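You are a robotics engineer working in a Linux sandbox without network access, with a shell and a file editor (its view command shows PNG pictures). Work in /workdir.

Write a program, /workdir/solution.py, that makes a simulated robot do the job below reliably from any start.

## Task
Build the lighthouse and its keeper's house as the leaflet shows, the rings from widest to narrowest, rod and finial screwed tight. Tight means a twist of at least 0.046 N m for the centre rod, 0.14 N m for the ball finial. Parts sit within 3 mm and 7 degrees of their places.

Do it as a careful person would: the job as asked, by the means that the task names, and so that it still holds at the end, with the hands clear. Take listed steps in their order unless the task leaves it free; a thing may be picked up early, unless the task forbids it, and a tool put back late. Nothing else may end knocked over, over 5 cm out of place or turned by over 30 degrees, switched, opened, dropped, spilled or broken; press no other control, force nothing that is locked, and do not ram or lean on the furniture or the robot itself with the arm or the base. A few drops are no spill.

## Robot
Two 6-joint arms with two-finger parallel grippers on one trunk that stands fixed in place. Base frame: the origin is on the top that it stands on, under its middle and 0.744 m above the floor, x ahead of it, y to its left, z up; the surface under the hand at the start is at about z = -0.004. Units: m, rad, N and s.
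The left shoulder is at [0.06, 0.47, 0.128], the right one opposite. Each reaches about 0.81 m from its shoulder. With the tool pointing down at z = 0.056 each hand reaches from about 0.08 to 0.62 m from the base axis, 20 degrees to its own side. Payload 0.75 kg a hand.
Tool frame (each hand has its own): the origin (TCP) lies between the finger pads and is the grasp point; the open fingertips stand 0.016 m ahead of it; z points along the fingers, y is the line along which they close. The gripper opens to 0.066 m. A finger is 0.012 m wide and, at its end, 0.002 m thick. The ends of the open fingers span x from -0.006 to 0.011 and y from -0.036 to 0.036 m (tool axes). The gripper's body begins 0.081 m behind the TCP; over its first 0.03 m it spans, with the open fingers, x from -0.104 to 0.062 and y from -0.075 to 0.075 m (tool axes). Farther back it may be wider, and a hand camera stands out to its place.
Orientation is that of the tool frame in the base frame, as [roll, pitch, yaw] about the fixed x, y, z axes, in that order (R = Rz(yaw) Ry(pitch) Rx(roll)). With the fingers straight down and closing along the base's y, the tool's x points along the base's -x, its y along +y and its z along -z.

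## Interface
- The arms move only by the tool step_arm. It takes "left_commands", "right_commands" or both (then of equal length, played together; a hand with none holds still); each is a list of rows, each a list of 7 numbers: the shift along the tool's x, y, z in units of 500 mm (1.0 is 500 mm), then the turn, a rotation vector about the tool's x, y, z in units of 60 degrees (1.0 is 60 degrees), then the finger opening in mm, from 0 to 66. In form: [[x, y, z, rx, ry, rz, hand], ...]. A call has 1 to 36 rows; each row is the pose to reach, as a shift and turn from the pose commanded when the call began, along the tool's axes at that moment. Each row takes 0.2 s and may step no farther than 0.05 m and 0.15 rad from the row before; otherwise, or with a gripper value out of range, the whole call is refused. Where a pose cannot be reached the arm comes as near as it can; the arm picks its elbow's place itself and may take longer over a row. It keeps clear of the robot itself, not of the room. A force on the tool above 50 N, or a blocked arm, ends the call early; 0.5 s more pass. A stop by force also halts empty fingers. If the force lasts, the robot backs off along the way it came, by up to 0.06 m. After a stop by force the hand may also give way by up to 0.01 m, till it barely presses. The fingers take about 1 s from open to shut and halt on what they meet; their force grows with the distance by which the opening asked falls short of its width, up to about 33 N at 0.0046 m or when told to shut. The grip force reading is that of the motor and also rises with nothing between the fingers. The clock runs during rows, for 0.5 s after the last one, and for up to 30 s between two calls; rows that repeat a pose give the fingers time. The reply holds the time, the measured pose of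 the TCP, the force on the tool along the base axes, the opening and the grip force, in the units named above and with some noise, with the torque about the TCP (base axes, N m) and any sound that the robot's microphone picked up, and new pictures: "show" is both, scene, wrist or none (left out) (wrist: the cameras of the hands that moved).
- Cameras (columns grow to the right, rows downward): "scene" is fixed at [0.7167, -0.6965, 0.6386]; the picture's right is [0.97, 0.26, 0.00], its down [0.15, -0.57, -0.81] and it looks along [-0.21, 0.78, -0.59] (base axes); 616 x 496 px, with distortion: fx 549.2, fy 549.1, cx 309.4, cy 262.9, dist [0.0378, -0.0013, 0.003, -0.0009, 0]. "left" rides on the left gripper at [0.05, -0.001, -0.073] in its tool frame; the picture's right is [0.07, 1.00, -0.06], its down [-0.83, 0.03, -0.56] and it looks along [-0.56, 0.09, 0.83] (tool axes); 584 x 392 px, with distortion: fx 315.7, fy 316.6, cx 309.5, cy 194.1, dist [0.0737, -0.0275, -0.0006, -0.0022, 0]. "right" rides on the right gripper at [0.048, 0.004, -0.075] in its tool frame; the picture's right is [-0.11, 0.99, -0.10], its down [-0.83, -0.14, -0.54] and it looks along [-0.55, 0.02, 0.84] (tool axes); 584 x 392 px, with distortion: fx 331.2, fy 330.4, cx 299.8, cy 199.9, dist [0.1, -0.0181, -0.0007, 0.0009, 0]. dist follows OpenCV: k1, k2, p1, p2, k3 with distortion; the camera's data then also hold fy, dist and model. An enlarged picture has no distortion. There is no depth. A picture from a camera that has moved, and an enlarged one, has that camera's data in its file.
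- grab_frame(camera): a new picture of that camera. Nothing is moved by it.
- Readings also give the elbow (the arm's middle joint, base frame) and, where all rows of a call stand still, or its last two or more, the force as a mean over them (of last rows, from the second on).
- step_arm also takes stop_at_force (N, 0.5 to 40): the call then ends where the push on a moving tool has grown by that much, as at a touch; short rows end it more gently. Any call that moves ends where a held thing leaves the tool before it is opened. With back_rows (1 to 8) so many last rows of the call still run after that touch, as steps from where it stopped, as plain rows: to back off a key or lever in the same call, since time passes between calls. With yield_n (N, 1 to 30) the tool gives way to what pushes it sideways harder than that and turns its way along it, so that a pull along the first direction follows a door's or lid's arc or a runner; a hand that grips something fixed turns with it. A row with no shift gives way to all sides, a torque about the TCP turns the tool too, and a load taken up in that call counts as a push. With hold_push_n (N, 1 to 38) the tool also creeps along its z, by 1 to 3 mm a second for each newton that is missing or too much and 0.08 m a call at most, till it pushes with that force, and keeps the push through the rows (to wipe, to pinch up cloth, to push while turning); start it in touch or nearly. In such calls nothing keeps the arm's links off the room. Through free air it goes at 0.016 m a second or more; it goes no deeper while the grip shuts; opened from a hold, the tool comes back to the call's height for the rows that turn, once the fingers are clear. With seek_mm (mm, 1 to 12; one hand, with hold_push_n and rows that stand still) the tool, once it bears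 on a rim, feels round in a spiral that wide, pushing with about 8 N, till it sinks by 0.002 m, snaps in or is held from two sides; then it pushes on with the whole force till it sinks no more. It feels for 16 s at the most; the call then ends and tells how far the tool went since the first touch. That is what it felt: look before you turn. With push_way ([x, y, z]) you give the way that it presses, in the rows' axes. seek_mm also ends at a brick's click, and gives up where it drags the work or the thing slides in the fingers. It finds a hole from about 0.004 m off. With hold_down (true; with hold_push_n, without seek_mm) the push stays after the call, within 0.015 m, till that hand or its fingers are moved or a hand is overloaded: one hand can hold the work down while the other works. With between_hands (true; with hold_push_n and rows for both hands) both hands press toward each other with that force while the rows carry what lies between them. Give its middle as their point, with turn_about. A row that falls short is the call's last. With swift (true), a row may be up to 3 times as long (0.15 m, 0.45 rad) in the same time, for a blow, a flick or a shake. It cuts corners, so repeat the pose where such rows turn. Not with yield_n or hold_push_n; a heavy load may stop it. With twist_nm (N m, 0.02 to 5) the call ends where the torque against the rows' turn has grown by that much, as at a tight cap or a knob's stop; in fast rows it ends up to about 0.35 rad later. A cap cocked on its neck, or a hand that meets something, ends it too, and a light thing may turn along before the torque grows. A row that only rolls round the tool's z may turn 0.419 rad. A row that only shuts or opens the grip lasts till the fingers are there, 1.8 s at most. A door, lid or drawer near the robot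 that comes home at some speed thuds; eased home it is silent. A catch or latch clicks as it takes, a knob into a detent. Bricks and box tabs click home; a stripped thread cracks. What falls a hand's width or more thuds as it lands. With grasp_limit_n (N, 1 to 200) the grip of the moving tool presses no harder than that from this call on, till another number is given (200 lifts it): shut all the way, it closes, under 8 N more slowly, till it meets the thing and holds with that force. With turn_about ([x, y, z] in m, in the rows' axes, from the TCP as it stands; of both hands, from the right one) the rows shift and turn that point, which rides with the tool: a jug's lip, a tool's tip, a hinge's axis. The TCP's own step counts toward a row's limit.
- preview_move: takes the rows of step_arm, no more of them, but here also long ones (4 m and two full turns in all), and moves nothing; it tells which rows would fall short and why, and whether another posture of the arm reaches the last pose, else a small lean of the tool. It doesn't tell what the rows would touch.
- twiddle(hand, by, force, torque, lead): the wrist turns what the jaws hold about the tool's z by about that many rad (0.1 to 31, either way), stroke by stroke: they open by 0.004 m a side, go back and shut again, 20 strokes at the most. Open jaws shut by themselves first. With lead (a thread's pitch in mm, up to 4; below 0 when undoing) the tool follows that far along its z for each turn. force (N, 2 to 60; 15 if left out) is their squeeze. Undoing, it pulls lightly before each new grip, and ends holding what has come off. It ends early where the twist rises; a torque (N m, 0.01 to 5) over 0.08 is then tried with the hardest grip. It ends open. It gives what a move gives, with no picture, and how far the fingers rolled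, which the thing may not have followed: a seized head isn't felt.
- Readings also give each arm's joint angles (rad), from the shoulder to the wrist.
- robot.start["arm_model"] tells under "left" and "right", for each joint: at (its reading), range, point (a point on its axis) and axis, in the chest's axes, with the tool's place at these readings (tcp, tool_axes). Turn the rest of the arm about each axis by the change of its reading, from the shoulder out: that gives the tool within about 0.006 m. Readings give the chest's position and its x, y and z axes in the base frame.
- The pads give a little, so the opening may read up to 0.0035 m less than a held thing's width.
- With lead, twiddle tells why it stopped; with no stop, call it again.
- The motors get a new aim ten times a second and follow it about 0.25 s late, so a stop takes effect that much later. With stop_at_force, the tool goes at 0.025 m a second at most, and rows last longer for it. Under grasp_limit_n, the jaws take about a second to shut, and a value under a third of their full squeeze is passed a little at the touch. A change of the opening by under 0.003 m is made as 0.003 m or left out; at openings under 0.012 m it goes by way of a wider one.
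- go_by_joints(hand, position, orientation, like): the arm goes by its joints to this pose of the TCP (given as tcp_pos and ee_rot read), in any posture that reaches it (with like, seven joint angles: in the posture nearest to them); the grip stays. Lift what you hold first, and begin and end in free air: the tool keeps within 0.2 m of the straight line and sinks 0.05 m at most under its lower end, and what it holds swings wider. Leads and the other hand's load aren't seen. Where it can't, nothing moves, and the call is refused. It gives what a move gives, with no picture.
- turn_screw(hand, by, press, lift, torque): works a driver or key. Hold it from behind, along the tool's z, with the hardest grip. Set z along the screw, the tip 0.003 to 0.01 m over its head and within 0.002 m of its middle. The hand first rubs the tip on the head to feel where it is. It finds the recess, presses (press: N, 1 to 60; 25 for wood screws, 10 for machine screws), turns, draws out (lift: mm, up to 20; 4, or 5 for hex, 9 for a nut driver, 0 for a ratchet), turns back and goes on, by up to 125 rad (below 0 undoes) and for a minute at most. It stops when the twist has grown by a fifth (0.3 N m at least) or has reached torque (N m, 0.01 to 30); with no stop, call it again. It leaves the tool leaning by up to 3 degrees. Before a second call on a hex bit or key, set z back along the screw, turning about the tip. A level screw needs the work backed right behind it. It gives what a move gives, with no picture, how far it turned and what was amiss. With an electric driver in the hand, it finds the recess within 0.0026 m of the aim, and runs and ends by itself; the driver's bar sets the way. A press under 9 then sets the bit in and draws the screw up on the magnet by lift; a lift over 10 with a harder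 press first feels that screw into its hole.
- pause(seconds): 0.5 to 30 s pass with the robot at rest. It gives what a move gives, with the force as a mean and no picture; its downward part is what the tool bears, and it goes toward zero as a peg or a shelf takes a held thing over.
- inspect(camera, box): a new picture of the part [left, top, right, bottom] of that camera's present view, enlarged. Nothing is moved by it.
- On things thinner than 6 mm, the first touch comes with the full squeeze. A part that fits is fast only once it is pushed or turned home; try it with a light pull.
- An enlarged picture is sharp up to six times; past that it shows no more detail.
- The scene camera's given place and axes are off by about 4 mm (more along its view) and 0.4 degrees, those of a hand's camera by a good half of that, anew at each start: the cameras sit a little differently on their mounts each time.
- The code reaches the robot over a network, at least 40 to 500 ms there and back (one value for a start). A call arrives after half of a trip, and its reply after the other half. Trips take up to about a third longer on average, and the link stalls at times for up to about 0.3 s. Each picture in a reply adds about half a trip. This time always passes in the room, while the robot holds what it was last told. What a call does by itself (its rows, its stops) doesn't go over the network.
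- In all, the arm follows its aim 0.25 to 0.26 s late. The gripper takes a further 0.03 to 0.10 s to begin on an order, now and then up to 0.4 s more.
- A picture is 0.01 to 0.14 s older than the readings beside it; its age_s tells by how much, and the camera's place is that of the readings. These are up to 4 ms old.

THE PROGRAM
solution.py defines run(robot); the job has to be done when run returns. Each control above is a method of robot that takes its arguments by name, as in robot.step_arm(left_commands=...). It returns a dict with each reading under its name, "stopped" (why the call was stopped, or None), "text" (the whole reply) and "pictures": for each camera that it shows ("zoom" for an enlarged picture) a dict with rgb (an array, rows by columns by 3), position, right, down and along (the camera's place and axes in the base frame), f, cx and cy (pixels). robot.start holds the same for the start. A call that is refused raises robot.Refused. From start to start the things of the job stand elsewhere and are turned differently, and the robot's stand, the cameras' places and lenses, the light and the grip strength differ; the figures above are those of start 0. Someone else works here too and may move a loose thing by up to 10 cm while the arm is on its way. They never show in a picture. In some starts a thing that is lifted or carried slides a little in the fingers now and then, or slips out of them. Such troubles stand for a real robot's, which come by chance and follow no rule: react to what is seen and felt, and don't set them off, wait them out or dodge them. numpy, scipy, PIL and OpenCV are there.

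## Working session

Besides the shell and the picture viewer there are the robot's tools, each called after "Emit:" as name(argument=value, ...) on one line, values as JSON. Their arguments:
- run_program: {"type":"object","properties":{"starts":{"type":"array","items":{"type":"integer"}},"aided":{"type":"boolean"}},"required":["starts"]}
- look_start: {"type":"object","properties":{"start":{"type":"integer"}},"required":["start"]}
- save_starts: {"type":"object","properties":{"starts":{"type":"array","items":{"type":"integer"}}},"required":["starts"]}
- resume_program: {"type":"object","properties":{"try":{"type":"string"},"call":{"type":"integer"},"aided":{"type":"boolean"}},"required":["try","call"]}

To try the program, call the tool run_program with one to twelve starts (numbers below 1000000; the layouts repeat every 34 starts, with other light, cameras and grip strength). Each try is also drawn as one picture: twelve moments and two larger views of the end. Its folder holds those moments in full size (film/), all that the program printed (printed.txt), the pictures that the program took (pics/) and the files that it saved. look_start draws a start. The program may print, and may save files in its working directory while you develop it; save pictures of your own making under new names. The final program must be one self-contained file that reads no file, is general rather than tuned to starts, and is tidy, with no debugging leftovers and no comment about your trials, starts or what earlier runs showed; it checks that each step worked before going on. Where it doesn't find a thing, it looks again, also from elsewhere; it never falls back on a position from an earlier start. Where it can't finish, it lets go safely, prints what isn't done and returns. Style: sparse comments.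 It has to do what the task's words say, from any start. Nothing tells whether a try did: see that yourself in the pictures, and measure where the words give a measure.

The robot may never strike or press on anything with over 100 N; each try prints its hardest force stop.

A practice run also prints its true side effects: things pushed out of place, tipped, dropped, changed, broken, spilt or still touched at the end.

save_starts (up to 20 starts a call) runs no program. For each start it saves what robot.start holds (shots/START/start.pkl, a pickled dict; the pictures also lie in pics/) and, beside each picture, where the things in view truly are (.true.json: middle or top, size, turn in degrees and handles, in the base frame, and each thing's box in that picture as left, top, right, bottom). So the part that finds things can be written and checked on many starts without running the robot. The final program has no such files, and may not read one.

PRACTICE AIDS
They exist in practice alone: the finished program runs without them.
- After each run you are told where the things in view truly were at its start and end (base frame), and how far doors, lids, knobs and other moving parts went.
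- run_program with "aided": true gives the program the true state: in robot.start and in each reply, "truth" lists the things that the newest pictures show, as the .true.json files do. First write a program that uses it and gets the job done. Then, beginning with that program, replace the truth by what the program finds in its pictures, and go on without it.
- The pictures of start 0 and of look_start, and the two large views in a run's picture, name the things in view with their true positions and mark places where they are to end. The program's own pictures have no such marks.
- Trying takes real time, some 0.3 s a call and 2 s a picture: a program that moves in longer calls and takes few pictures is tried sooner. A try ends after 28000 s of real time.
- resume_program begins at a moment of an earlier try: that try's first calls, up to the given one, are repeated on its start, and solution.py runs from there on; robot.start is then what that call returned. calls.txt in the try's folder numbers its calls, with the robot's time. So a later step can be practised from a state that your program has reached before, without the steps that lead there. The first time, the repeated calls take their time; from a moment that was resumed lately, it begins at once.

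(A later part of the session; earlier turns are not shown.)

```bash
cd /workdir; cat src/k_fit.py
```

```text
class Fitter(Handler):
    """Fits parts on their pegs, on the rod and on the threads."""

    def seat(self, name, height=0.0):
        base, at, _ = SEATS[name]
        return self.things[base].place(*at) @ pose(height * EZ)

    def run_of(self, name):
        return SEATS[name][2] * self.scale.value

    def berth(self, thing):
        name = thing.name
        return Berth(self, thing, self.seat(name), self.run_of(name) + 4 * MM, name in RINGS, (8,))

    def offset(self, thing):
        return (inv(self.seat(thing.name)) @ thing.T)[:3, 3]

    def around(self, name, low, high):
        return apply(self.seat(name), box((-0.025, 0, 0.025), (-0.025, 0, 0.025), np.linspace(low, high, 3)))

    def company(self, thing, points):
        """A part, the rock, and what is built near some points."""
        return [other for other in self.things.values() if other is thing or other.name == 'rock'
                or other.root.name == 'rock' and other.distance(points).min() < 0.03]

    def watch(self, thing, points, touched=True):
        """Look at a part and what it goes on; a touch may have shifted the rock."""
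        rock = self.things['rock']
        self.belief.loosen(rock, spread((2, 2, 0), (0, 0, 1.2)) * (1 if touched else 0.1))
        self.belief.loosen(thing, spread(0.3, 0.4))
        found = self.regard(self.company(thing, points), points)
        if thing.name not in found or not found - {thing.name}:
            raise Lost(thing.name if thing.name not in found else 'rock')

    def thread(self, arm, depth, enough, within):
        """Line the held part up over its peg or rod, lower it by a depth, and see that it went on by enough."""
        thing = arm.held
        name, run = thing.name, self.run_of(thing.name)
        points = self.around(name, max(run - 0.025, 0.003), run + 0.03)
        self.witness(self.other(arm), self.company(thing, points), points)
        self.watch(thing, np.vstack([points, thing.point(thing.shape.corners.clip(None, 30))]), False)
        for attempt in range(5):
            lead = np.zeros(3)
            for k in range(5):
                goal = self.tool_for(arm, self.seat(name, run + 3 * MM))
                arm.glide(shifted(goal, lead), 0.006)
                lead += 0.35 * (k > 0) * (goal - arm.T)[:3, 3].clip(-2 * MM, 2 * MM)
                self.watch(thing, points, attempt > 0 or self.offset(thing)[2] < run + 1.5 * MM)
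                if norm(self.offset(thing)[:2]) < within:
                    break
            arm.glide(self.tool_for(arm, self.seat(name, max(run - depth, 0))), 0.003, learn=0)
            self.watch(thing, points)
            if self.engaged(thing, enough):
                return
            arm.glide(shifted(arm.T, 0.006 * EZ), 0.004, learn=0)
        raise Setback(f'the {name} does not go on')

    def press_home(self, arm):
        thing, points = arm.held, self.around(arm.held.name, 0.003, 0.03)
        arm.glide(self.tool_for(arm, self.seat(thing.name)), 0.003, learn=0)
        for force in (6, 12, 20, 28, 34):
            before = arm.T[2, 3]
            arm.press(force)
            self.watch(thing, points)
            if self.offset(thing)[2] < 1.2 * MM and before - arm.T[2, 3] < 0.5 * MM and force > 6:
                return

    def engaged(self, thing, depth=3 * MM):
        offset = self.offset(thing)
        return norm(offset[:2]) < 4 * MM and offset[2] < self.run_of(thing.name) - depth

    def fit(self, arm):
        name = arm.held.name
        stance = self.carry(arm, self.berth(arm.held))
        if name in PEGGED + SCREWED:
            self.thread(arm, 5.5 * MM, 2.5 * MM, 0.7 * MM)
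            if name in PEGGED:
                self.press_home(arm)
        else:
            self.thread(arm, 23 * MM, 15 * MM, (2 if name == 'glazing' else 1.2) * MM)
            arm.glide(self.tool_for(arm, self.seat(name, stance.drop)), 0.007, learn=0)
        self.release(arm, stance)

    def release(self, arm, stance=None):
        """Let go of a part that is on its peg or on the rod."""
        name = arm.held.name
        height = self.offset(arm.held)[2] * (name in PEGGED + SCREWED)
        self.let_go(arm, stance, self.things[SEATS[name][0]], self.seat(name, height),
                    spread((0.4, 0.4, 2) if height else (1, 1, 3), 1.5))

    def sits(self, thing, height=2.2 * MM):
        self.watch(thing, np.vstack([self.around(thing.name, 0.003, 0.03), thing.point(thing.shape.corners)]))
        offset, seat = self.offset(thing), self.seat(thing.name)
        turn = abs(wrap(2 * yaw_of(inv(seat) @ thing.T))) / 2 * (thing.name in SQUARE)
        return norm(offset[:2]) < 2.2 * MM and offset[2] < height and max(angle(thing.T[:3, 2], seat[:3, 2]), turn) < 5 * DEG

    def reseat(self, thing):
        """Take hold again of a part that is not home, and bring it home."""
        here = Berth(self, thing, thing.T)
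        stance = transfer(self, here, here)[1]
        if stance is None:
            raise Setback(f'no room to take the {thing.name}')
        arm = stance.arm
        self.take(thing, stance)
        self.witness(self.other(arm), [thing], thing.point(thing.shape.corners))
        if thing.name in PEGGED:
            self.press_home(arm)
        else:
            for _ in range(2):
                height = self.offset(thing)[2]
                arm.glide(self.tool_for(arm, self.seat(thing.name, max(height - 5 * MM, 0))), 0.003, learn=0)
                self.watch(thing, thing.point(thing.shape.corners))
        self.release(arm, stance)

    def hold_rock(self, brace):
        arm, rock = brace.arm, self.things['rock']
        tool, arm.opening = inv(rock.T) @ brace.site @ brace.grasp, brace.opening
        self.travel(arm, brace.path[-1])
        for height in (0.006, -0.001):
            self.look(arm.camera, [thing for thing in self.things.values() if thing.root is rock])
            arm.glide(shifted(rock.T @ tool, height * EZ), 0.004, learn=0)
        arm.bear_down(12)
        if (rock.T @ tool - arm.T)[2, 3] > 7 * MM:
            raise Setback('the hand slid off the rock')

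    def screw(self, thing):
        """Run a part down its thread with a light grip, then turn it with the hardest till the pads slip."""
        turner = Turner(self, thing)
        turned, heights = 0.0, [(0.0, self.offset(thing)[2])]
        while turned < 12 * 2 * np.pi:
            turned += turner.stroke(8)
            heights.append((turned, self.offset(thing)[2]))
            earlier = [height for at, height in heights if at < turned - 5]
            if heights[-1][1] < 1.8 * MM and earlier and earlier[-1] - heights[-1][1] < 0.3 * MM:
                break
        else:
            raise Setback(f'the {thing.name} does not run down its thread')
        turned = 0.0
        while turned < 3.5:
            turned += turner.stroke(200)
        turner.leave()
        if not self.sits(thing):
            raise Setback(f'the {thing.name} does not sit right')


class Turner:
    """Turns an upright part clockwise, stroke by stroke: one hand swings round it, the other holds the rock down."""

    def __init__(self, cell, thing):
        self.cell, self.thing = cell, thing
        _, depth, width = HOLDS[thing.name]
        floor = ROD_TOP * cell.scale.value / MM - 22 if thing.name == 'rod' else 3
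        self.opening, self.points = width + 14, cell.around(thing.name, 0.003, 0.03)
        self.arm, stops, self.brace = widest_swing(cell, thing, floor, depth - 2, self.opening, self.points)
        self.grasps, self.half = [stop.grasp for stop in stops], len(stops) // 2
        self.head = np.array(box((-12, 12), (-12, 12), (floor - 5, floor + 30))) * MM
        arm, tool = self.arm, thing.T @ self.grasps[self.half]
        entries = [arm.near(T, stops[self.half].q) for by in (0.025, 0.015)
                   for T in (backed_off(tool, by), tool @ pose(-1.6 * by * EZ), shifted(tool, 1.6 * by * EZ))]
        self.entry = next((q for q in entries if q is not None), stops[self.half].q - (0, 0.08, 0, 0, 0, 0))
        cell.park(arm)
        if self.brace:
            cell.hold_rock(self.brace)
        else:
            cell.park(cell.other(arm))
        arm.opening = self.opening
        cell.travel(arm, self.entry)
        self.peer()
        arm.glide(thing.T @ self.grasps[self.half], 0.006)
        self.peer()
        self.sweep(self.grasps[self.half:])
        self.peer()

    def peer(self):
        if not self.cell.look(self.arm.camera, [self.thing], apply(self.thing.T, self.head)):
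            self.cell.watch(self.thing, self.points)

    def sweep(self, grasps, sink=0.0):
        path = [self.arm.q]
        for grasp in grasps:
            path.append(self.arm.near(shifted(self.thing.T @ grasp, -sink * EZ), path[-1]))
            if path[-1] is None:
                raise Setback(f'the {self.thing.name} has moved out of reach')
        self.arm.follow(path[1:] + path[-1:] * 2, learn=0)

    def stroke(self, squeeze):
        arm, cell, rock = self.arm, self.cell, self.thing.root
        self.sweep(self.grasps[::-1])
        self.peer()
        self.sweep(self.grasps[:2])
        arm.grip(0.0, squeeze)
        if arm.empty:
            raise Lost(self.thing.name)
        before = rock.T
        self.sweep(self.grasps[2:], 1.2 * MM)
        arm.grip(self.opening)
        cell.watch(self.thing, self.points)
        return (len(self.grasps) - 2) * SWING_STEP + min(yaw_of(inv(before) @ rock.T), 0)

    def leave(self):
        self.sweep(self.grasps[:self.half - 1:-1])
        self.arm.follow(list(np.linspace(self.arm.q, self.entry, 6)[1:]))
        if self.brace:
            self.brace.arm.glide(self.brace.arm.true_pose(self.brace.path[-1]), 0.006, learn=0)
```

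```bash
cd /workdir; cat src/l_job.py
```

```text
class Builder(Fitter):
    """Does the leaflet's steps in order, and tries again where one goes wrong."""

    def __init__(self, robot):
        super().__init__(robot)
        self.todo, self.lost, self.barred = list(SEATS), ['rock', *SEATS], []
        self.raw = list(self.arms)

    def build(self):
        for arm in self.raw:
            arm.jump(arm.q - [0, 0.35, 0, 0, 0, 0])
        for arm in self.raw:
            arm.jump(self.parked(arm))
        failures = 0
        while self.todo:
            try:
                if failures:
                    self.recover()
                self.step(self.todo[0])
                self.todo.pop(0)
                failures, self.barred = 0, []
            except (Setback, self.robot.Refused) as setback:
                self.note(setback)
                failures += 1
                if failures > 9:
                    raise

    def note(self, setback):
        print(f'{self.todo[0]}: {setback}')
        self.lost += [name for name in getattr(setback, 'names', []) if name not in self.lost]

    def locate(self, name):
        """Find a part and the rock if they are lost; another part of its colour may have been taken for it."""
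        for doubtful in (False, True):
            if {name, 'rock'} & {*self.lost}:
                rivals = [thing.name for thing in self.loose() if doubtful and TINTS[thing.name] == TINTS[name]]
                self.lost = self.search(list(dict.fromkeys(self.lost + rivals)))
        if {name, 'rock'} & {*self.lost}:
            raise Lost(*self.lost)
        return self.things[name]

    def step(self, name):
        thing = self.locate(name)
        while self.raw:
            self.calibrate(self.raw.pop())
        if thing.parent in self.arms:
            self.fit(thing.parent)
        while thing.parent is self.table:
            target = self.berth(thing)
            stance, berth = route(self, Berth(self, thing, thing.T), target, self.barred)
            self.barred.append((stance.arm, stance.grasp))
            self.take(thing, stance)
            self.lift(stance.arm)
            if berth is target:
                self.fit(stance.arm)
            else:
                self.set_down(stance.arm, berth)
                self.barred.pop()
        if not self.sits(thing, 8 * MM if name in SCREWED else 2.2 * MM):
            if self.engaged(thing):
                self.reseat(thing)
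            else:
                self.belief.hang(thing, self.table, spread(2, 2))
            raise Setback('it was not home')
        if name in SCREWED:
            self.screw(thing)
        self.belief.hang(thing, thing.parent, spread((0.7, 0.7, 0.4) if name == 'glazing' else 0.3, 0.2),
                         self.seat(name) @ pose(self.offset(thing) * (1, 1, 0) * (name == 'glazing')))

    def recover(self):
        """Empty the hands and back them out; a part stays in the hand if only the rock is lost."""
        for arm in self.arms:
            thing = arm.held
            if thing is not None and self.engaged(thing, -0.01 if arm.empty else 3 * MM):
                self.lost = [name for name in self.lost if name != thing.name]
                self.release(arm)
            elif thing is not None and arm.empty:
                self.note(Lost(thing.name))
                self.let_go(arm, None, self.table, arm.stance.site, spread(5, 5))
            elif thing is not None and 'rock' not in self.lost:
                self.withdraw(arm)
                self.put_back(arm)
            elif thing is None and arm.opening == 0:
                arm.grip(min(arm.width + 14, 66))
            self.withdraw(arm)
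```

```bash
cd /workdir; cat src/a_geom.py src/b_shape.py src/c_kit.py
```

```text
import copy
import itertools
from functools import cached_property, lru_cache
from types import SimpleNamespace

import cv2
import numpy as np
from scipy.linalg import block_diag
from scipy.spatial import ConvexHull
from scipy.spatial.transform import Rotation

MM = 0.001
DEG = np.pi / 180
EX, EY, EZ = np.eye(3)


def unit(v):
    v = np.asarray(v, float)
    return v / np.maximum(np.linalg.norm(v, axis=-1, keepdims=True), 1e-12)


def norm(v):
    return float(np.linalg.norm(v))


def wrap(a):
    return (a + np.pi) % (2 * np.pi) - np.pi


def rot(v):
    return cv2.Rodrigues(np.asarray(v, float))[0]


def rotvec(R):
    return Rotation.from_matrix(R).as_rotvec()


def rz(a):
    c, s = np.cos(a), np.sin(a)
    return np.array([[c, -s, 0], [s, c, 0], [0, 0, 1.0]])


def ry(a):
    c, s = np.cos(a), np.sin(a)
    return np.array([[c, 0, s], [0, 1.0, 0], [-s, 0, c]])


def pose(p=(0, 0, 0), R=np.eye(3)):
    T = np.eye(4)
    T[:3, :3], T[:3, 3] = R, p
    return T


def inv(T):
    return pose(-T[:3, :3].T @ T[:3, 3], T[:3, :3].T)


def apply(T, P):
    return np.asarray(P) @ T[:3, :3].T + T[:3, 3]


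def shifted(T, d):
    return pose(T[:3, 3] + d, T[:3, :3])


def nudged(T, d):
    """Shift by d[:3] and turn by d[3:] about the pose's own origin, in outer axes."""
    return pose(T[:3, 3] + d[:3], rot(d[3:6]) @ T[:3, :3])


def gap(A, B):
    """The nudge that takes A to B."""
    return np.r_[B[:3, 3] - A[:3, 3], rotvec(B[:3, :3] @ A[:3, :3].T)]


def cross(a, b):
    a, b = np.asarray(a), np.asarray(b)
    return a[..., [1, 2, 0]] * b[..., [2, 0, 1]] - a[..., [2, 0, 1]] * b[..., [1, 2, 0]]


def carried(r):
    """Maps the nudge of a pose to that of a point which rides on it, r away."""
    J = np.eye(6)
    J[:3, 3:] = cross(r, np.eye(3))
    return J


def swing(a, b):
    """The least rotation that takes direction a to direction b."""
    c = cross(a, b)
    if norm(c) < 1e-9:
        return np.eye(3) if a @ b > 0 else rot(unit(cross(a, [0.3, 0.5, 0.8])) * np.pi)
    return rot(unit(c) * np.arctan2(norm(c), a @ b))


def angle(a, b):
    return float(np.arctan2(norm(cross(a, b)), a @ b))


def yaw_of(T):
    return float(np.arctan2(T[1, 0], T[0, 0]))


def hand_axes(heading, lean):
    """Fingers down, then leant so that they point towards the heading."""
    return rz(heading) @ ry(np.pi - lean)


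class Chain:
    """Kinematics of one arm: waist, shoulder, elbow and a ball wrist."""
    JOINTS = [0, 1, 3, 4, 5, 6]

    def __init__(self, model, chest):
        at, points = np.array(model['at'])[self.JOINTS], np.array(model['point'])[self.JOINTS] + chest
        side = np.sign(model['axis'][0][2])
        self.sign = np.array([side, 1, 1, side, 1, side])
        self.low, self.high = np.array(model['range'])[self.JOINTS].T
        self.shoulder = points[1]
        upper = points[2] - points[1]
        self.lengths = np.array([norm(upper), norm(points[4] - points[2]),
                                 norm(np.array(model['tcp']) + chest - points[4])])
        out = upper[:2] @ [np.cos(side * at[0]), np.sin(side * at[0])]
        self.crank = np.arctan2(out, upper[2]) - at[1]

    def frames(self, q):
        """The tool's pose, and a point on each joint's axis and its direction."""
        a = q * self.sign
        R0 = rz(a[0])
        elbow = self.shoulder + R0 @ ry(a[1] + self.crank)[:, 2] * self.lengths[0]
        R2 = R0 @ ry(a[1] + a[2])
        wrist = elbow + R2[:, 2] * self.lengths[1]
        R3 = R2 @ rz(a[3])
        R = R3 @ ry(a[4]) @ rz(a[5])
        points = np.array([self.shoulder, self.shoulder, elbow, wrist, wrist, wrist])
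        axes = np.array([EZ, R0[:, 1], R0[:, 1], R2[:, 2], R3[:, 1], R[:, 2]]) * self.sign[:, None]
        return pose(wrist + R[:, 2] * self.lengths[2], R), points, axes

    def fk(self, q):
        return self.frames(q)[0]

    def jacobian(self, q):
        T, points, axes = self.frames(q)
        return np.vstack([cross(axes, T[:3, 3] - points).T, axes.T])

    def gravity(self, q):
        """Roughly the torque of the arm's own weight at each joint."""
        T, points, axes = self.frames(q)
        masses = ((0.8, (points[1] + points[2]) / 2, 2), (0.8, (points[2] + points[3]) / 2, 4),
                  (1.0, apply(T, [-0.01, 0, -0.12]), 6))
        return sum((cross(at - points, -9.81 * kg * EZ) * axes).sum(1) * (np.arange(6) < n) for kg, at, n in masses)

    def refine(self, q, T):
        for _ in range(2):
            J = self.jacobian(q)
            q = q + J.T @ np.linalg.solve(J @ J.T + 1e-4 * np.eye(6), gap(self.fk(q), T))
        return q

    def ik(self, T):
        """The postures with the elbow up: wrist bent down, and bent up."""
        upper, fore, hand = self.lengths
        w = T[:3, 3] - T[:3, 2] * hand - self.shoulder
        cosine = (w @ w - upper ** 2 - fore ** 2) / (2 * upper * fore)
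        if abs(cosine) > 0.998:
            return []
        bend = np.arccos(cosine)
        lift = np.arctan2(np.hypot(w[0], w[1]), w[2]) - np.arctan2(fore * np.sin(bend), upper + fore * cosine)
        waist = np.arctan2(w[1], w[0])
        W = (rz(waist) @ ry(lift + bend)).T @ T[:3, :3]
        a = np.array([waist, lift - self.crank, bend + self.crank, np.arctan2(W[1, 2], W[0, 2]),
                      np.arccos(np.clip(W[2, 2], -1, 1)), np.arctan2(W[2, 1], -W[2, 0])])
        return [self.sign * a, self.sign * np.r_[a[:3], wrap(a[3] + np.pi), -a[4], wrap(a[5] + np.pi)]]


class Shape:
    """The edges and convex blocks of a part, in mm of the kit's drawing, origin under its middle."""

    def __init__(self):
        self.rims, self.flanks, self.wires, self.lines, self.hulls = [], [], [], [], []
        self.clear = False

    def block(self, points):
        self.hulls.append(ConvexHull(np.array(points, float)))
        return self

    @cached_property
    def corners(self):
        return np.vstack([hull.points[hull.vertices] for hull in self.hulls])

    @cached_property
    def planes(self):
        faces = [np.unique(hull.equations.round(4), axis=0) for hull in self.hulls]
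        most = max(len(f) for f in faces)
        return np.array([np.resize(f, (most, 4)) for f in faces]).transpose(1, 0, 2)

    @cached_property
    def skin(self):
        """Points all over the surface."""
        spacing = max(6.0, np.median(np.ptp(self.corners, axis=0)) / 12)
        points = [self.corners] + [np.c_[r * np.cos(a), r * np.sin(a), z + 0 * a]
                                   for r, z, _ in self.wires for a in [np.arange(0, 2 * np.pi, 0.2)]]
        for hull in self.hulls:
            for a, b, c in hull.points[hull.simplices]:
                n = int(max(norm(b - a), norm(c - a), norm(c - b)) / spacing) + 1
                u, v = np.array(np.triu_indices(n + 1)) / n
                points.append(a + np.outer(u, b - a) + np.outer(1 - v, c - a))
        points = np.vstack(points)
        first = np.unique(np.floor(points / spacing), axis=0, return_index=True)[1]
        return points[np.sort(first)]

    def turned(self, profile, at=(0, 0), smooth=False):
        """A convex turned piece from (radius, height) pairs, bottom first."""
        p = np.array(profile, float)
        step = np.diff(np.vstack([[0, p[0, 1]], p, [0, p[-1, 1]]]), axis=0)
        normal = unit(np.c_[step[:, 1], -step[:, 0]])
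        self.rims += [(*at, *p[k], *normal[k], *normal[k + 1], smooth) for k in range(len(p))]
        self.flanks += [(*at, *p[k], *p[k + 1]) for k in range(len(p) - 1)]
        a = np.arange(16) * np.pi / 8
        return self.block([(at[0] + r * np.cos(t), at[1] + r * np.sin(t), z) for r, z in p for t in a])

    def peg(self, at, z, height=8.0, radius=2.8):
        return self.turned([(radius, z), (radius, z + height - 0.9), (radius - 0.9, z + height)], at, True)

    def circle(self, radius, z, facing):
        """A circle on a face that looks up (1) or down (-1), or seen from all sides (0)."""
        self.rims.append((0, 0, radius, z, 0, facing or 1, 0, facing or -1, False))
        return self

    def wire(self, radius, z, half):
        self.wires.append((radius, z, half))
        return self

    def bore(self, radius, top):
        return self.circle(radius, top, 1).circle(radius, 0, -1)

    def faceted(self, points, smooth=False):
        points = np.array(points, float)
        hull = ConvexHull(points)
        for k, corners in enumerate(hull.simplices):
            for m, other in enumerate(hull.neighbors[k]):
                a, b = hull.equations[k, :3], hull.equations[other, :3]
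                if other > k and a @ b < 0.99:
                    self.lines.append((*points[np.delete(corners, m)], a, b, smooth))
        return self.block(points)

    def patch(self, points, normal):
        points = np.array(points, float)
        self.lines += [(a, b, normal, normal, False) for a, b in zip(points, np.roll(points, 1, 0))]
        return self

    def edges(self, eye, spacing):
        """Points and tangents of the edges that face the eye, and whether each is an outline."""
        out = []
        for x, y, r, z, ar, az, br, bz, smooth in self.rims:
            n = int(np.clip(2 * np.pi * r / spacing, 10, 90))
            a = (np.arange(n) + 0.5) * 2 * np.pi / n
            radial = np.c_[np.cos(a), np.sin(a), np.zeros(n)]
            P = radial * r + (x, y, z)
            sight = unit(eye - P)
            across = (sight * radial).sum(1)
            first, second = across * ar + sight[:, 2] * az > 0, across * br + sight[:, 2] * bz > 0
            keep = (first ^ second) if smooth else (first | second)
            out.append((P[keep], cross(EZ, radial[keep]), (first ^ second)[keep]))
        for r, z, half in self.wires:
            n = int(np.clip(np.pi * r / spacing, 10, 60))
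            a = (np.arange(n) + 0.5) * 2 * np.pi / n
            P, t = np.c_[r * np.cos(a), r * np.sin(a), np.full(n, z)], np.c_[-np.sin(a), np.cos(a), np.zeros(n)]
            out += [(P + side * unit(cross(t, eye - P)), t, np.zeros(n, bool)) for side in (half, -half)]
        for x, y, r0, z0, r1, z1 in self.flanks:
            e = eye - (x, y, z0)
            c = (r0 + (r1 - r0) / (z1 - z0) * e[2]) / max(np.hypot(e[0], e[1]), 1e-6)
            if abs(c) < 1:
                for a in np.arctan2(e[1], e[0]) + np.arccos(c) * np.array([1, -1]):
                    radial = np.array([np.cos(a), np.sin(a), 0])
                    out.append(along(radial * r0 + (x, y, z0), radial * r1 + (x, y, z1), spacing, True))
        for A, B, a, b, smooth in self.lines:
            first, second = (eye - A) @ a > 0, (eye - A) @ b > 0
            if first != second or (first and not smooth):
                out.append(along(A, B, spacing, first != second))
        return [np.concatenate(part) for part in zip(*out)]

    def hides(self, eye, P, grow):
        """Which of the points lie behind this shape, seen from the eye."""
        normals = self.planes[..., :3]
        start = (normals @ eye + self.planes[..., 3] - grow)[..., None]
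        rate = normals @ (P - eye).T
        t = -start / np.where(np.abs(rate) < 1e-9, 1e-9, rate)
        enter, leave = np.where(rate < 0, t, 0).max(0), np.where(rate >= 0, t, 1).min(0)
        return (enter.clip(0) < leave.clip(None, 1)).any(0)

    def distance(self, P):
        return (self.planes[..., :3] @ P.T + self.planes[..., 3:]).max(0).min(0)


def along(A, B, spacing, outline):
    n = int(np.clip(round(norm(B - A) / spacing), 1, 80))
    return A + np.outer((np.arange(n) + 0.5) / n, B - A), np.tile(unit(B - A), (n, 1)), np.full(n, outline)


def box(x, y, z):
    return list(itertools.product(x, y, z))


KIT_SCALE = 0.9625 * MM
MAT = 6.5 * MM
ROCK_TOP, ROD_TOP, STUD = 17.8, 220.0, 11.7
STUD_AT, SPRUCE_AT, HOUSE_AT = (58.8, -1.7), (-85.9, 27.9), (-29.7, -13.3)
ROCK_RIM = np.array([(-108.5, 48.8), (-113.1, -21.0), (-84.0, -55.8), (-5.9, -65.6), (83.5, -57.4), (120.4, -20.5),
                     (114.4, 32.4), (63.8, 60.9), (-44.7, 62.7)])
RINGS = [f'ring {k + 1}' for k in range(7)]
# In the leaflet's order: each part, what it sits on, where, and how far what goes into it stands above that place.
SEATS = {'spruce': ('rock', (*SPRUCE_AT, ROCK_TOP), 8), 'house': ('rock', (*HOUSE_AT, ROCK_TOP), 8),
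         'roof': ('house', (0, 0, 32), 8), 'chimney': ('roof', (0, 0, 21), 8),
         'rod': ('rock', (*STUD_AT, ROCK_TOP), STUD),
         **{name: ('rod', (0, 0, z), ROD_TOP + STUD - z) for name, z in
            zip(RINGS + ['gallery', 'lens', 'glazing', 'cap', 'finial'], [*range(0, 169, 24), 178, 173.2, 203, 221])}}
SQUARE, PEGGED, SCREWED = ('house', 'roof'), ('spruce', 'house', 'roof', 'chimney'), ('rod', 'finial')
SIDES = {'house': [EX, -EX, EY, -EY, EZ], 'roof': [EX, -EX, (0, 16, 17)], 'spruce': [(1, 0, 0.28)]}


def rock_margin(P):
    """How far inside the rock's rim each point lies, in the rock's axes."""
    inward = unit(np.roll(ROCK_RIM, -1, 0) - ROCK_RIM)[:, ::-1] * (-1, 1)
    return ((P[:, None, :2] - ROCK_RIM) * inward).sum(2).min(1)


def rock_shape():
    shape = Shape().faceted([(*p, z) for p in ROCK_RIM for z in (0.8, 16.2)]
                            + [(*p, 17.5) for p in ROCK_RIM - 1.2 * unit(ROCK_RIM)], smooth=True)
    for at in (SPRUCE_AT, np.add(HOUSE_AT, (14, 0)), np.add(HOUSE_AT, (-14, 0))):
        shape.peg(at, 17.5)
    return shape.peg(STUD_AT, 17.5, 11.5)


def house_shape():
    shape = Shape().faceted(box((-26, 26), (-21, 21), (0.3, 31.7)))
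    for side in (1, -1):
        shape.patch([(side * 26, y, z) for y, z in oblong(-5, 5, 11.8, 22.8)], side * EX)
        for opening in (oblong(-20, -12, 11.8, 22.8), oblong(-5.1, 5.1, 0.4, 21), oblong(12, 20, 11.8, 22.8)):
            shape.patch([(x, side * 21, z) for x, z in opening], side * EY)
        shape.peg((side * 14, 0), 31.7)
    return shape


def leaflet_shape():
    """An A3 card that leans back on a foot, in true mm; it faces along x."""
    up = np.array([-np.sin(31 * DEG), 0, np.cos(31 * DEG)])
    face = [y * EY + h * up for y, h in oblong(-209, 209, 0, 300)]
    return Shape().patch(face, cross(EY, up)).block(face + [p - 4 * EX for p in face])


def glazing_shape():
    shape = Shape().turned([(17.6, 0), (17.6, 30)]).circle(17.6, 2.7, 0).circle(17.6, 0, 0)
    shape.clear = True
    return shape


def oblong(left, right, low, high):
    return [(left, low), (right, low), (right, high), (left, high)]


@lru_cache(None)
def shape_of(name):
    if name in RINGS:
        less = 1.6 * RINGS.index(name)
        return Shape().turned([(29 - less, 0.3), (27.43 - less, 23.65)]).bore(6.46, 23.65)
    return {
        'rock': rock_shape,
        'house': house_shape,
        'glazing': glazing_shape,
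        'leaflet': leaflet_shape,
        'mat': lambda: Shape().patch([(x, y, 6.7) for x, y in oblong(-149, 149, -418, 418)], EZ)
        .block(box((-149, 149), (-418, 418), (0, 6.7))),
        'rests': lambda: Shape().block(box((41, 55), (-16, 16), (0, 15))).block(box((191, 205), (-16, 16), (0, 15))),
        'spruce': lambda: Shape().turned([(15.45, 0), (15.9, 10.4), (10.35, 23.8)], smooth=True)
        .turned([(12.9, 23.8), (6.1, 39.75)]).turned([(8.9, 39.75), (0.6, 60)]),
        'roof': lambda: Shape().faceted(box((-28, 28), (-25, 25), (0, 4.9)) + box((-28, 28), (-8, 8), (21,)))
        .peg((0, 0), 21),
        'chimney': lambda: Shape().turned([(7.37, 0), (7.37, 16.9)]).turned([(8.4, 16.9), (8.4, 21)])
        .circle(4.9, 21, 1),
        'rod': lambda: Shape().turned([(5.9, 0), (5.9, ROD_TOP - 1.7), (4.2, ROD_TOP)], smooth=True)
        .peg((0, 0), ROD_TOP, 11.3),
        'gallery': lambda: Shape().turned([(28, 0), (28, 5.2)]).turned([(12.9, 5.2), (12.9, 9.7)]).bore(6.46, 9.7)
        .wire(26.6, 17.3, 0.6).wire(26.6, 11.75, 0.6),
        'lens': lambda: Shape().turned([(9.85, 0), (11.36, 2.5), (11.36, 18.7), (9.85, 21)], smooth=True).bore(6.4, 21),
        'cap': lambda: Shape().turned([(22, 0), (22, 7.9), (10.5, 18)]).bore(6.5, 18),
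        'finial': lambda: Shape().turned([(10.1, 0), (11.4, 4.4), (11.4, 13.3), (9.5, 17.8), (5.5, 20.8), (1, 22)],
                                         smooth=True),
    }[name]()


@lru_cache(None)
def finger_shape(opening):
    """Both fingers in tool axes, in mm."""
    shape, w = Shape(), opening / 2
    for side in (1, -1):
        shape.faceted(box((6.3, -3.5), (side * w, side * (w + 1.9)), (16,))
                      + box((18.2, -26), (side * (w + 6.3), side * (w + 28.6)), (-45,)))
        shape.block(box((12, -19), (side * (w + 7), side * (w + 27)), (-68,))
                    + box((24, -25), (side * (w + 6), side * (w + 27)), (-42,))
                    + box((13, -15), (side * (w + 4), side * (w + 17)), (-18,)))
    shape.lines = [line for line in shape.lines if max(line[0][2], line[1][2]) > 0]
    return shape


PALM = (Shape().block(box((-20, 14), (-76, 76), (-66, -90)) + box((-34, 28), (-20, 20), (-90, -98)))
        .block(box((-36, 28), (-24, 24), (-90, -150)) + box((-22, 22), (-28, 28), (-220,)))
        .block([(x, y, z) for x, z in ((-103, -83), (-114, -113), (-68, -135), (-30, -128), (-30, -110))
                for y in (-24, 24)])
        .block(box((25, 62), (-11, 11), (-66, -92))))
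FOREARM = Shape().block(box((-28, 28), (-32, 32), (-25, 315)))
UPPER_ARM = Shape().block(box((-50, 35), (-45, 45), (60, 325)))
TRUNK = Shape().block(box((-80, 80), (-80, 80), (-128, 30)))
```

```bash
cd /workdir; cat src/d_belief.py src/e_view.py src/e_zfind.py
```

```text
def spread(shift, turn):
    """Standard deviations of a pose, from mm and degrees (one figure or three)."""
    return np.r_[np.ones(3) * shift * MM, np.ones(3) * turn * DEG]


class Frame:
    """A pose in the room, or on a parent frame or arm."""

    def __init__(self, value, parent=None):
        self.value, self.parent, self.span = value, parent, None

    @property
    def T(self):
        return self.value if self.parent is None else self.parent.T @ self.value

    def move(self, d):
        self.value = nudged(self.value, d)

    def slopes(self, size):
        """How the pose depends on the filter's state."""
        J, R = np.zeros((6, size)), np.eye(3)
        if self.parent is not None:
            base = self.parent.T
            J, R = carried(self.T[:3, 3] - base[:3, 3]) @ self.parent.slopes(size), base[:3, :3]
        if self.span is not None:
            J[:, self.span] = block_diag(R, R)
        return J


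class Scale:
    """Metres for each mm of the drawing."""

    def __init__(self, value):
        self.value, self.span = value, None

    def move(self, d):
        self.value = self.value * np.exp(d[0])


class Thing(Frame):
    def __init__(self, name, shape, value, scale, parent=None):
        super().__init__(value, parent)
        self.name, self.shape, self.scale = name, shape, scale

    @property
    def root(self):
        """The loose thing that it is part of."""
        return self.parent.root if isinstance(self.parent, Thing) else self

    def at(self, T):
        return Thing(self.name, self.shape, T, Scale(self.scale.value))

    def local(self, P):
        return apply(inv(self.T), P) / self.scale.value

    def point(self, P):
        return apply(self.T, np.asarray(P, float) * self.scale.value)

    def place(self, x=0.0, y=0.0, z=0.0):
        """The pose of a spot on the thing."""
        return self.T @ pose(np.array([x, y, z]) * self.scale.value)

    def hides(self, eye, P, grow):
        return self.shape.hides(self.local(eye), self.local(P), grow)

    def distance(self, P):
        return self.shape.distance(self.local(P)) * self.scale.value


class Belief:
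    """A Kalman filter over the poses of things and cameras, the arms' faults and the kit's size."""
    FLOOR = np.r_[spread(0.1, 0.2), 0.003]

    def __init__(self):
        self.cov, self.nodes = np.zeros((0, 0)), []

    def doubt(self, node, sigma):
        """Enter a node, or forget what was known of it."""
        if node.span is None:
            node.span = slice(len(self.cov), len(self.cov) + len(sigma))
            self.cov = block_diag(self.cov, np.eye(len(sigma)))
            self.nodes.append(node)
        self.fade(node.span, 0.0, sigma)
        return node

    def fade(self, span, keep, sigma):
        self.cov[span, :] *= keep
        self.cov[:, span] *= keep
        self.cov[span, span] += np.diag(np.square(sigma)) * (1 - keep ** 2)

    def loosen(self, node, sigma):
        self.cov[node.span, node.span] += np.diag(np.square(sigma))

    def hang(self, frame, parent, sigma, T=None):
        """Let a frame ride on another parent from now on."""
        frame.value, frame.parent = inv(parent.T) @ (frame.T if T is None else T), parent
        self.doubt(frame, sigma)

    def slopes(self, thing, other):
        n = len(self.cov)
        A = np.zeros((7, n))
        A[:6] = thing.slopes(n) - carried(thing.T[:3, 3] - other.T[:3, 3]) @ other.slopes(n)
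        if thing.scale.span is not None:
            A[6, thing.scale.span] = 1
        return A

    def between(self, thing, other):
        """The covariance of a thing's pose and size as seen from another frame."""
        A = self.slopes(thing, other)
        return A @ self.cov @ A.T + np.diag(self.FLOOR ** 2)

    def learn(self, thing, camera, found, info):
        """Take in a fit: the pose and size that a camera found, and the information behind them."""
        A = self.slopes(thing, camera)
        shared = self.cov @ A.T
        S = A @ shared + np.diag(self.FLOOR ** 2)
        wanted, gain = inv(camera.T) @ found.T, shared @ np.linalg.inv(S)
        slack = np.zeros(7)
        for _ in range(3):
            rest = np.r_[gap(thing.T, camera.T @ wanted), np.log(found.scale.value / thing.scale.value)] - slack
            step = gain @ rest
            slack += rest - A @ step
            for node in self.nodes:
                node.move(step[node.span])
        self.cov -= shared @ np.linalg.solve(np.eye(7) + info @ S, info) @ shared.T
        self.cov = (self.cov + self.cov.T) / 2


class Camera(Frame):
    def __init__(self, name, picture, value, parent=None):
        super().__init__(value, parent)
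        self.name, self.size = name, np.array(np.shape(picture['rgb'])[1::-1])
        self.f, self.centre, self.dist = picture['f'], (picture['cx'], picture['cy']), picture.get('dist', (0, 0))

    def pixels(self, P, T=None):
        """Where points lie in the plain, distorted picture."""
        X = apply(inv(self.T if T is None else T), P)
        xy = (X[:, :2] / np.maximum(X[:, 2:], 0.01)).clip(-1.3, 1.3)
        k1, k2 = self.dist[:2]
        r2 = (xy ** 2).sum(1, keepdims=True)
        return xy * (1 + k1 * r2 + k2 * r2 ** 2) * self.f + self.centre

    def sees(self, P, T=None, border=8):
        uv = self.pixels(P, T)
        return ((uv > border) & (uv < self.size - border)).all(1)

    def box_around(self, P, margin):
        uv = self.pixels(P).clip(0, self.size)
        half = self.size / 2 * np.clip(((np.ptp(uv, axis=0) + 2 * margin) / self.size).max(), 1 / 6, 1)
        middle = ((uv.min(0) + uv.max(0)) / 2).clip(half, self.size - half)
        return [int(round(v)) for v in (*(middle - half), *(middle + half))]


class View:
    """An undistorted picture with its camera's pose."""

    def __init__(self, picture, T):
        self.T = T
        self.f, self.centre = picture['f'], np.array([picture['cx'], picture['cy']])
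        self.rgb = np.asarray(picture['rgb'], np.uint8)
        self.size = np.array(self.rgb.shape[1::-1])
        self.fields = {}

    def project(self, P):
        X = apply(inv(self.T), P)
        return X[..., :2] / np.maximum(X[..., 2:], 1e-3) * self.f + self.centre

    def ray(self, uv):
        d = (np.asarray(uv, float) - self.centre) / self.f
        return np.concatenate([d, np.ones(d.shape[:-1] + (1,))], -1) @ self.T[:3, :3].T

    def on_level(self, uv, z):
        d = self.ray(uv)
        return self.T[:3, 3] + d * (z - self.T[2, 3]) / np.minimum(d[..., 2:], -1e-3)

    def inside(self, uv, border=0):
        return ((uv >= border) & (uv <= self.size - 1 - border)).all(-1)

    def pixels(self, uv):
        flat = np.asarray(uv, np.float32).reshape(len(uv), -1, 2)
        got = cv2.remap(self.rgb, flat[..., 0] - 0.5, flat[..., 1] - 0.5, cv2.INTER_LINEAR,
                        borderMode=cv2.BORDER_REPLICATE)
        return got.reshape(np.shape(uv)[:-1] + (3,)).astype(np.float32)

    def outline(self, thing, others=(), spacing=7.0):
        """The visible edge points of a thing (its own axes), their pixels and normals, and which are outline."""
        eye, scale = self.T[:3, 3], thing.scale.value
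        depth = max(np.linalg.norm(thing.point(thing.shape.corners) - eye, axis=1).min(), 0.06)
        P, t, rim = thing.shape.edges(thing.local(eye), spacing * depth / self.f / scale)
        X = thing.point(P)
        uv = self.project(X)
        d = self.project(thing.point(P + 0.05 * t)) - uv
        ahead = (X - eye) @ self.T[:3, 2]
        keep = self.inside(uv, 4) & (ahead > 0.02) & (np.linalg.norm(d, axis=1) * ahead > 0.01 * scale * self.f)
        if not thing.shape.clear:
            keep[keep] = ~thing.hides(eye, X[keep], -0.25)
        for other in others:
            if keep.any():
                keep[keep] = ~other.hides(eye, X[keep] + unit(eye - X[keep]) * 2.5 * MM, 0.7)
        return P[keep], uv[keep], unit(d[keep])[:, ::-1] * (1, -1), rim[keep]

    def in_front(self, thing, others, margin):
        """Those of the others that may hide some of the thing."""
        box_of = self.project(thing.point(thing.shape.corners))
        low, high = box_of.min(0) - margin, box_of.max(0) + margin
        spans = [(other, self.project(other.point(other.shape.corners))) for other in others]
        return [other for other, uv in spans if other.name != thing.name and not other.shape.clear
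                and (uv.max(0) > low).all() and (uv.min(0) < high).all()]

    def edge_hits(self, uv, normal, reach):
        """For each point the offsets of the best colour edges along its normal, and their worth."""
        steps = np.arange(-reach - 6, reach + 7)
        side = normal[:, ::-1] * (1, -1)
        line = uv[:, None] + steps[None, :, None] * normal[:, None]
        profile = sum(self.pixels(line + k * side[:, None]) for k in (-2, -1, 0, 1, 2)) / 5
        profile = np.sqrt(profile + 12) * 22
        slope = (2 * (profile[:, 3:-1] - profile[:, 1:-3]) + profile[:, 4:] - profile[:, :-4]) / 8
        g = np.linalg.norm(slope, axis=2)
        a, b, c = g[:, :-2], g[:, 1:-1], g[:, 2:]
        peak = np.where((b > a) & (b >= c) & self.inside(line[:, 3:-3], 2), b, 0)
        offset = steps[3:-3] + 0.5 * (a - c) / np.minimum(a - 2 * b + c, -1e-6)
        best = np.argsort(-peak, axis=1)[:, :5]
        strength = np.take_along_axis(peak, best, 1)
        offset, way = np.take_along_axis(offset, best, 1), unit(np.take_along_axis(slope[:, 1:-1], best[..., None], 1))
        # A sharpened picture has a weaker edge of the opposite sense on each side of a true one.
        halo = ((abs(offset[:, None] - offset[..., None]) < 4.5) & (way @ way.transpose(0, 2, 1) < -0.7)
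                & (strength[:, None] > 1.7 * strength[..., None])).any(2)
        worth = strength ** 3 / (strength ** 3 + 7.0 ** 3) * (strength / (strength[:, :1] + 1e-6)) ** 0.7
        return offset.clip(-reach - 4, reach + 4), worth * np.where(halo, 0.25, 1)

    def field(self, shrink):
        """Edge direction (as a doubled angle) and sureness at each pixel of the shrunken picture."""
        if shrink not in self.fields:
            small = cv2.resize(self.rgb, None, fx=1 / shrink, fy=1 / shrink, interpolation=cv2.INTER_AREA)
            small = cv2.GaussianBlur(np.sqrt(small.astype(np.float32) + 12) * 22, (0, 0), 0.6)
            gx, gy = (cv2.Sobel(small, cv2.CV_32F, k, 1 - k, scale=1 / 8) for k in (1, 0))
            xx, xy, yy = (gx * gx).sum(2), (gx * gy).sum(2), (gy * gy).sum(2)
            self.fields[shrink] = cv2.GaussianBlur(np.dstack([xx - yy, 2 * xy]) / (xx + yy + 50)[..., None],
                                                   (0, 0), 0.7)
        return self.fields[shrink]

    def match(self, uv, normal, reach, shrink):
        """How well an outline fits at each shift within reach, as a map with no shift in its middle."""
        field, n = self.field(shrink), int(np.ceil(reach / shrink))
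        cell = np.floor(uv / shrink).astype(int)
        low, high = cell.min(0), cell.max(0)
        pattern = np.zeros((*(high - low + 1)[::-1], 2), np.float32)
        doubled = np.c_[normal[:, 0] ** 2 - normal[:, 1] ** 2, 2 * normal[:, 0] * normal[:, 1]]
        np.add.at(pattern, tuple((cell - low).T[::-1]), doubled / len(uv))
        shift = np.float32([[1, 0, n - low[0]], [0, 1, n - low[1]]])
        window = cv2.warpAffine(field, shift, tuple(int(v) for v in high - low + 1 + 2 * n), flags=cv2.INTER_NEAREST)
        return cv2.matchTemplate(window, pattern, cv2.TM_CCORR)

    def best_shifts(self, uv, normal, reach, count):
        shrink = 2 if reach < 40 else 3
        score = self.match(uv, normal, reach, shrink)
        n = len(score) // 2
        grid = np.arange(-n, n + 1) / n
        score = score * (1 - 0.15 * (grid[:, None] ** 2 + grid ** 2))
        return [(cell - n) * shrink for cell, _ in peaks(score, 3, count)]


def joined(views):
    """One view made of several from the same place."""
    f = views[0].f
    low = np.min([-view.centre * f / view.f for view in views], axis=0)
    size = np.max([(view.size - view.centre) * f / view.f for view in views], axis=0) - low
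    total = np.zeros((int(size[1]), int(size[0]), 4), np.float32)
    for view in views:
        k = f / view.f
        ramps = [np.minimum(np.arange(n), np.arange(n)[::-1]).clip(0, 12) for n in view.size]
        weight = np.outer(ramps[1], ramps[0]).astype(np.float32)[..., None]
        shift = (0.5 - view.centre) * k - low - 0.5
        total += cv2.warpAffine(np.dstack([view.rgb * weight, weight]), np.c_[k * np.eye(2), shift], total.shape[1::-1])
    rgb = total[..., :3] / np.maximum(total[..., 3:], 1e-3)
    return View(dict(rgb=rgb.round(), f=f, cx=-low[0], cy=-low[1]), views[0].T)


def peaks(score, apart, count):
    """The highest local maxima as ((column, row), value)."""
    rows, columns = np.nonzero(score >= cv2.dilate(score, np.ones((2 * apart + 1,) * 2, np.uint8)))
    order = np.argsort(-score[rows, columns])[:count]
    return [(np.array([columns[k], rows[k]]), float(score[rows[k], columns[k]])) for k in order]


def camera_pose(picture):
    axes = np.column_stack([picture['right'], picture['down'], picture['along']])
    return pose(picture['position'], Rotation.from_matrix(axes).as_matrix())


class Fit:
    """A copy of a thing, moved till its edges lie on those of a picture; S is the covariance of its prior."""

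    def __init__(self, view, thing, S, others, reaches, shift=(0, 0)):
        self.thing, self.prior, weights = thing.at(thing.T), thing.T, np.linalg.inv(S)
        self.share = self.count = self.surprise = 0.0
        middle = thing.point(thing.shape.corners.mean(0))
        slopes = np.vstack([self.slopes(view, np.array([middle]), n[None]) for n in np.eye(2)])
        offset = S @ slopes.T @ np.linalg.solve(slopes @ S @ slopes.T + np.eye(2), shift)
        self.put(thing, offset)
        for reach in reaches:
            P, uv, normal, rim = view.outline(self.thing, others)
            if len(P) < 8:
                return
            hits, worth = view.edge_hits(uv, normal, reach)
            outward = np.sign(((uv - view.project(self.thing.point(P * (0, 0, 0.5) + (0, 0, 0.5 * P[:, 2].mean()))))
                               * normal).sum(1)) * rim
            for blur in np.geomspace(reach / 2, max(reach / 6, 0.9), 4):
                X = self.thing.point(P)
                pixel = (X - view.T[:3, 3]) @ view.T[:3, 2] / view.f
                miss = hits - ((view.project(X) - uv) * normal).sum(1)[:, None]
                like = worth * np.exp(-0.5 * (miss / blur) ** 2)
                total = like.sum(1)
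                weight = total / (total + 0.15) / (0.2 + 0.6 * blur ** 2 + (0.15 * MM / pixel) ** 2)
                weight *= min(1, 80 / len(P))
                J = np.c_[self.slopes(view, X, normal), outward * (0.25 + 0.1 * MM / pixel)]
                H, b = J.T @ (J * weight[:, None]), J.T @ (weight * (like * miss).sum(1) / (total + 1e-9))
                swell = H[:7, 7] / (H[7, 7] + 1)
                self.info = H[:7, :7] - np.outer(swell, H[:7, 7])
                offset = offset + np.linalg.solve(self.info + weights, b[:7] - swell * b[7] - weights @ offset)
                self.put(thing, offset)
        near = worth * (np.abs(miss) < 1.2 + 0.2 * MM / pixel[:, None])
        glare = ~rim & (view.pixels(uv).min(1) > 215)
        self.share, self.count = float(np.average(np.minimum(1, 1.5 * near.max(1)), weights=1 - 0.7 * glare)), len(P)
        self.surprise = float(offset @ weights @ offset)

    @property
    def merit(self):
        return self.share - 0.008 * self.surprise

    def put(self, thing, offset):
        self.thing.value = nudged(thing.T, offset)
        self.thing.scale.value = thing.scale.value * np.exp(offset[6])

    def slopes(self, view, X, normal):
        """How far each point moves along its normal in the picture, by the thing's nudge and growth."""
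        pixel = (X - view.T[:3, 3]) @ view.T[:3, 2] / view.f
        slope = np.c_[normal, -(normal * (view.project(X) - view.centre)).sum(1) / view.f] / pixel[:, None]
        slope, arm = slope @ view.T[:3, :3].T, X - self.thing.T[:3, 3]
        turn, axis = cross(arm, slope), self.thing.T[:3, 2] * (not self.thing.shape.lines)
        return np.c_[slope, turn - np.outer(turn @ axis, axis), (slope * arm).sum(1)]


def track(view, thing, S, others):
    """The best fit of a thing near where it is expected."""
    corners = thing.point(thing.shape.corners)
    middle = corners.mean(0)
    across = view.T[:3, :2].T @ carried(middle - thing.T[:3, 3])[:3]
    pixels = view.f / norm(middle - view.T[:3, 3])
    reach = min(3.5 * np.sqrt(np.linalg.eigvalsh(across @ S[:6, :6] @ across.T)[-1]) * pixels, 200)
    others = view.in_front(thing, others, reach)
    warp = 2 * np.sqrt(np.trace(S[3:, 3:])) * np.linalg.norm(corners - middle, axis=1).max() * pixels
    reaches = (16, 9, 5, 4) if warp > 12 else (9, 5, 4)
    fits = [Fit(view, thing, S, others, reaches)]
    _, uv, normal, _ = view.outline(thing, others, 5.0)
    if reach > 6 and len(uv) >= 8:
        fits += [Fit(view, thing, S, others, reaches, shift) for shift in view.best_shifts(uv, normal, reach, 2)]
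    return max(fits, key=lambda fit: fit.merit)


TINTS = {'mat': 'teal', 'rock': 'grey', 'spruce': 'green', 'house': 'white', 'roof': 'red', 'chimney': 'red',
         'rod': 'gold', 'gallery': 'dark', 'lens': 'gold', 'glazing': 'wire', 'cap': 'dark', 'finial': 'gold',
         **{name: ('red', 'white')[k % 2] for k, name in enumerate(RINGS)}}


class Chart:
    """A view redrawn as a map of the table, with a layer for each of the kit's colours."""
    STEP, CORNER, SIZE = 2.5 * MM, np.array([0.05, -0.75]), (340, 600)

    def __init__(self, view, level, screens, wanted):
        cells = np.indices(self.SIZE).transpose(1, 2, 0) * self.STEP + self.CORNER
        cells = np.dstack([cells, np.full(self.SIZE, level)])
        uv = view.project(cells).clip(-9, 9999).astype(np.float32)
        free = np.ones(view.rgb.shape[:2], np.float32)
        for thing in screens:
            for hull in thing.shape.hulls:
                X = thing.point(hull.points)
                if ((X - view.T[:3, 3]) @ view.T[:3, 2] > 0.01).all():
                    cv2.fillConvexPoly(free, cv2.convexHull(view.project(X).astype(np.int32)), 0)
        self.seen = cv2.remap(free, uv, None, cv2.INTER_NEAREST) * wanted(cells.reshape(-1, 3)).reshape(self.SIZE)
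        r, g, b = cv2.split(cv2.GaussianBlur(view.rgb.astype(np.float32), (0, 0), 0.7))
        most, least = np.maximum(np.maximum(r, g), b) + 20, np.minimum(np.minimum(r, g), b) + 20
        usual = (cv2.remap(most, uv, None, cv2.INTER_NEAREST) * self.seen).sum() / (self.seen.sum() + 1) + 1
        pixels = view.f * self.STEP / (1.3 * (view.T[2, 3] - level))
        thin = np.ones((2 * int(0.7 * pixels) + 3,) * 2, np.uint8)
        layers = {'red': (3 * (r - np.maximum(g, b) - np.maximum(g - b, 0) / 2) / most).clip(0.3, 1.3),
                  'gold': (3 * (np.minimum(r, g) - b) / most).clip(0.6, 2),
                  'green': (4 * (g - np.maximum(r, b)) / most).clip(0, 1),
                  'teal': (3 * (np.minimum(g, b) - r) / most).clip(-0.3, 0.7),
                  'grey': (5 * least / most).clip(3.6, 4.6), 'white': (1.5 * least / usual + 1.5 * least / most).clip(1.9, 3.3),
                  'dark': np.log(usual / most).clip(0, 1.3),
                  'wire': (6 * cv2.morphologyEx(np.log(most), cv2.MORPH_BLACKHAT, thin)).clip(0, 4)}
        self.layers = {tint: cv2.remap(cv2.blur(layer, (int(pixels) + 1,) * 2), uv, None, cv2.INTER_LINEAR) * self.seen
                       for tint, layer in layers.items()}

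    def contrast(self, tint, footprint):
        """At each cell, by how much a footprint laid there has more of a colour than its surroundings."""
        cells = footprint[:, ::-1] / self.STEP
        half = np.ceil(abs(cells).max(0)).astype(int) + 8
        inner = np.zeros(2 * half[::-1] + 1, np.float32)
        cv2.fillConvexPoly(inner, cv2.convexHull((cells + half).round().astype(np.int32)), 1)
        away = cv2.distanceTransform((inner == 0).astype(np.uint8), cv2.DIST_L2, 3)
        means, shares = [], []
        for kernel in (inner, ((away > 2) & (away < 7)).astype(np.float32)):
            total, share = (cv2.filter2D(layer, -1, kernel / kernel.sum(), borderType=cv2.BORDER_CONSTANT)
                            for layer in (self.layers[tint], self.seen))
            means.append(total / np.maximum(share, 0.05))
            shares.append(share)
        return (means[0] - means[1]) * np.minimum(1, 1.3 * shares[0]) * (shares[0] > 0.4) * (shares[1] > 0.2)

    def blobs(self, tint, footprints, count):
        """The likeliest spots as (position, contrast for each footprint)."""
        scores = np.array([self.contrast(tint, footprint) for footprint in footprints])
        return [(cell[::-1] * self.STEP + self.CORNER, scores[:, cell[1], cell[0]])
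                for cell, value in peaks(scores.max(0), 7, count) if value > 0.1]


def teal_only(view):
    """The view with the mat in pure teal and all else in red."""
    r, g, b = cv2.split(cv2.GaussianBlur(view.rgb.astype(np.float32), (0, 0), 0.8))
    grey = (128 + 2500 * (np.minimum(g, b) - r) / (g + 20)).clip(0, 255)
    return View(dict(rgb=np.dstack([255 - grey, grey, grey]), f=view.f, cx=view.centre[0], cy=view.centre[1]), view.T)


def stud_seen(view, rod):
    """How plainly there are edges, but no brass, where the rod's stud should be; this tells its ends apart."""
    P, uv, normal, _ = view.outline(rod, spacing=3.0)
    stud = P[:, 2] > ROD_TOP + 3
    heights = np.add.outer([0, ROD_TOP], np.arange(5, 10))
    r, g, b = view.pixels(view.project(rod.point(heights[..., None] * EZ))).mean(1).T
    foot, head = (np.minimum(r, g) - b) / (g + 20)
    return float(view.edge_hits(uv[stud], normal[stud], 1)[1].max(1).mean()) if stud.any() and head < 0.6 * foot else 0


def ways_to_lie(name, upset):
    """Poses in which a part may rest over the origin: as laid out, or upset."""
    shape = shape_of(name)
    if name == 'mat':
        turns = [rz(a) for a in np.arange(-30, 31, 2) * DEG]
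    elif name == 'rod':
        turns = [rz(a) @ ry(90 * DEG) for a in np.arange(0, 360, 3) * DEG]
    elif name == 'rock':
        turns = [rz(a) for a in np.arange(0, 360, 6) * DEG]
    else:
        downs = [-EZ] if not upset else SIDES.get(name, [EX, EZ])
        turns = [rz(a) @ swing(unit(down), -EZ) for down in downs
                 for a in np.arange(0, 1 if name not in SQUARE and abs(down[2]) == 1 else 360, 15) * DEG]
    middle = (shape.corners.min(0) + shape.corners.max(0)) / 2
    lift = 10 if name == 'rod' and not upset else 0
    return [pose(KIT_SCALE * np.r_[-(R @ middle)[:2], lift - (shape.corners @ R[2]).min()], R) for R in turns]
```

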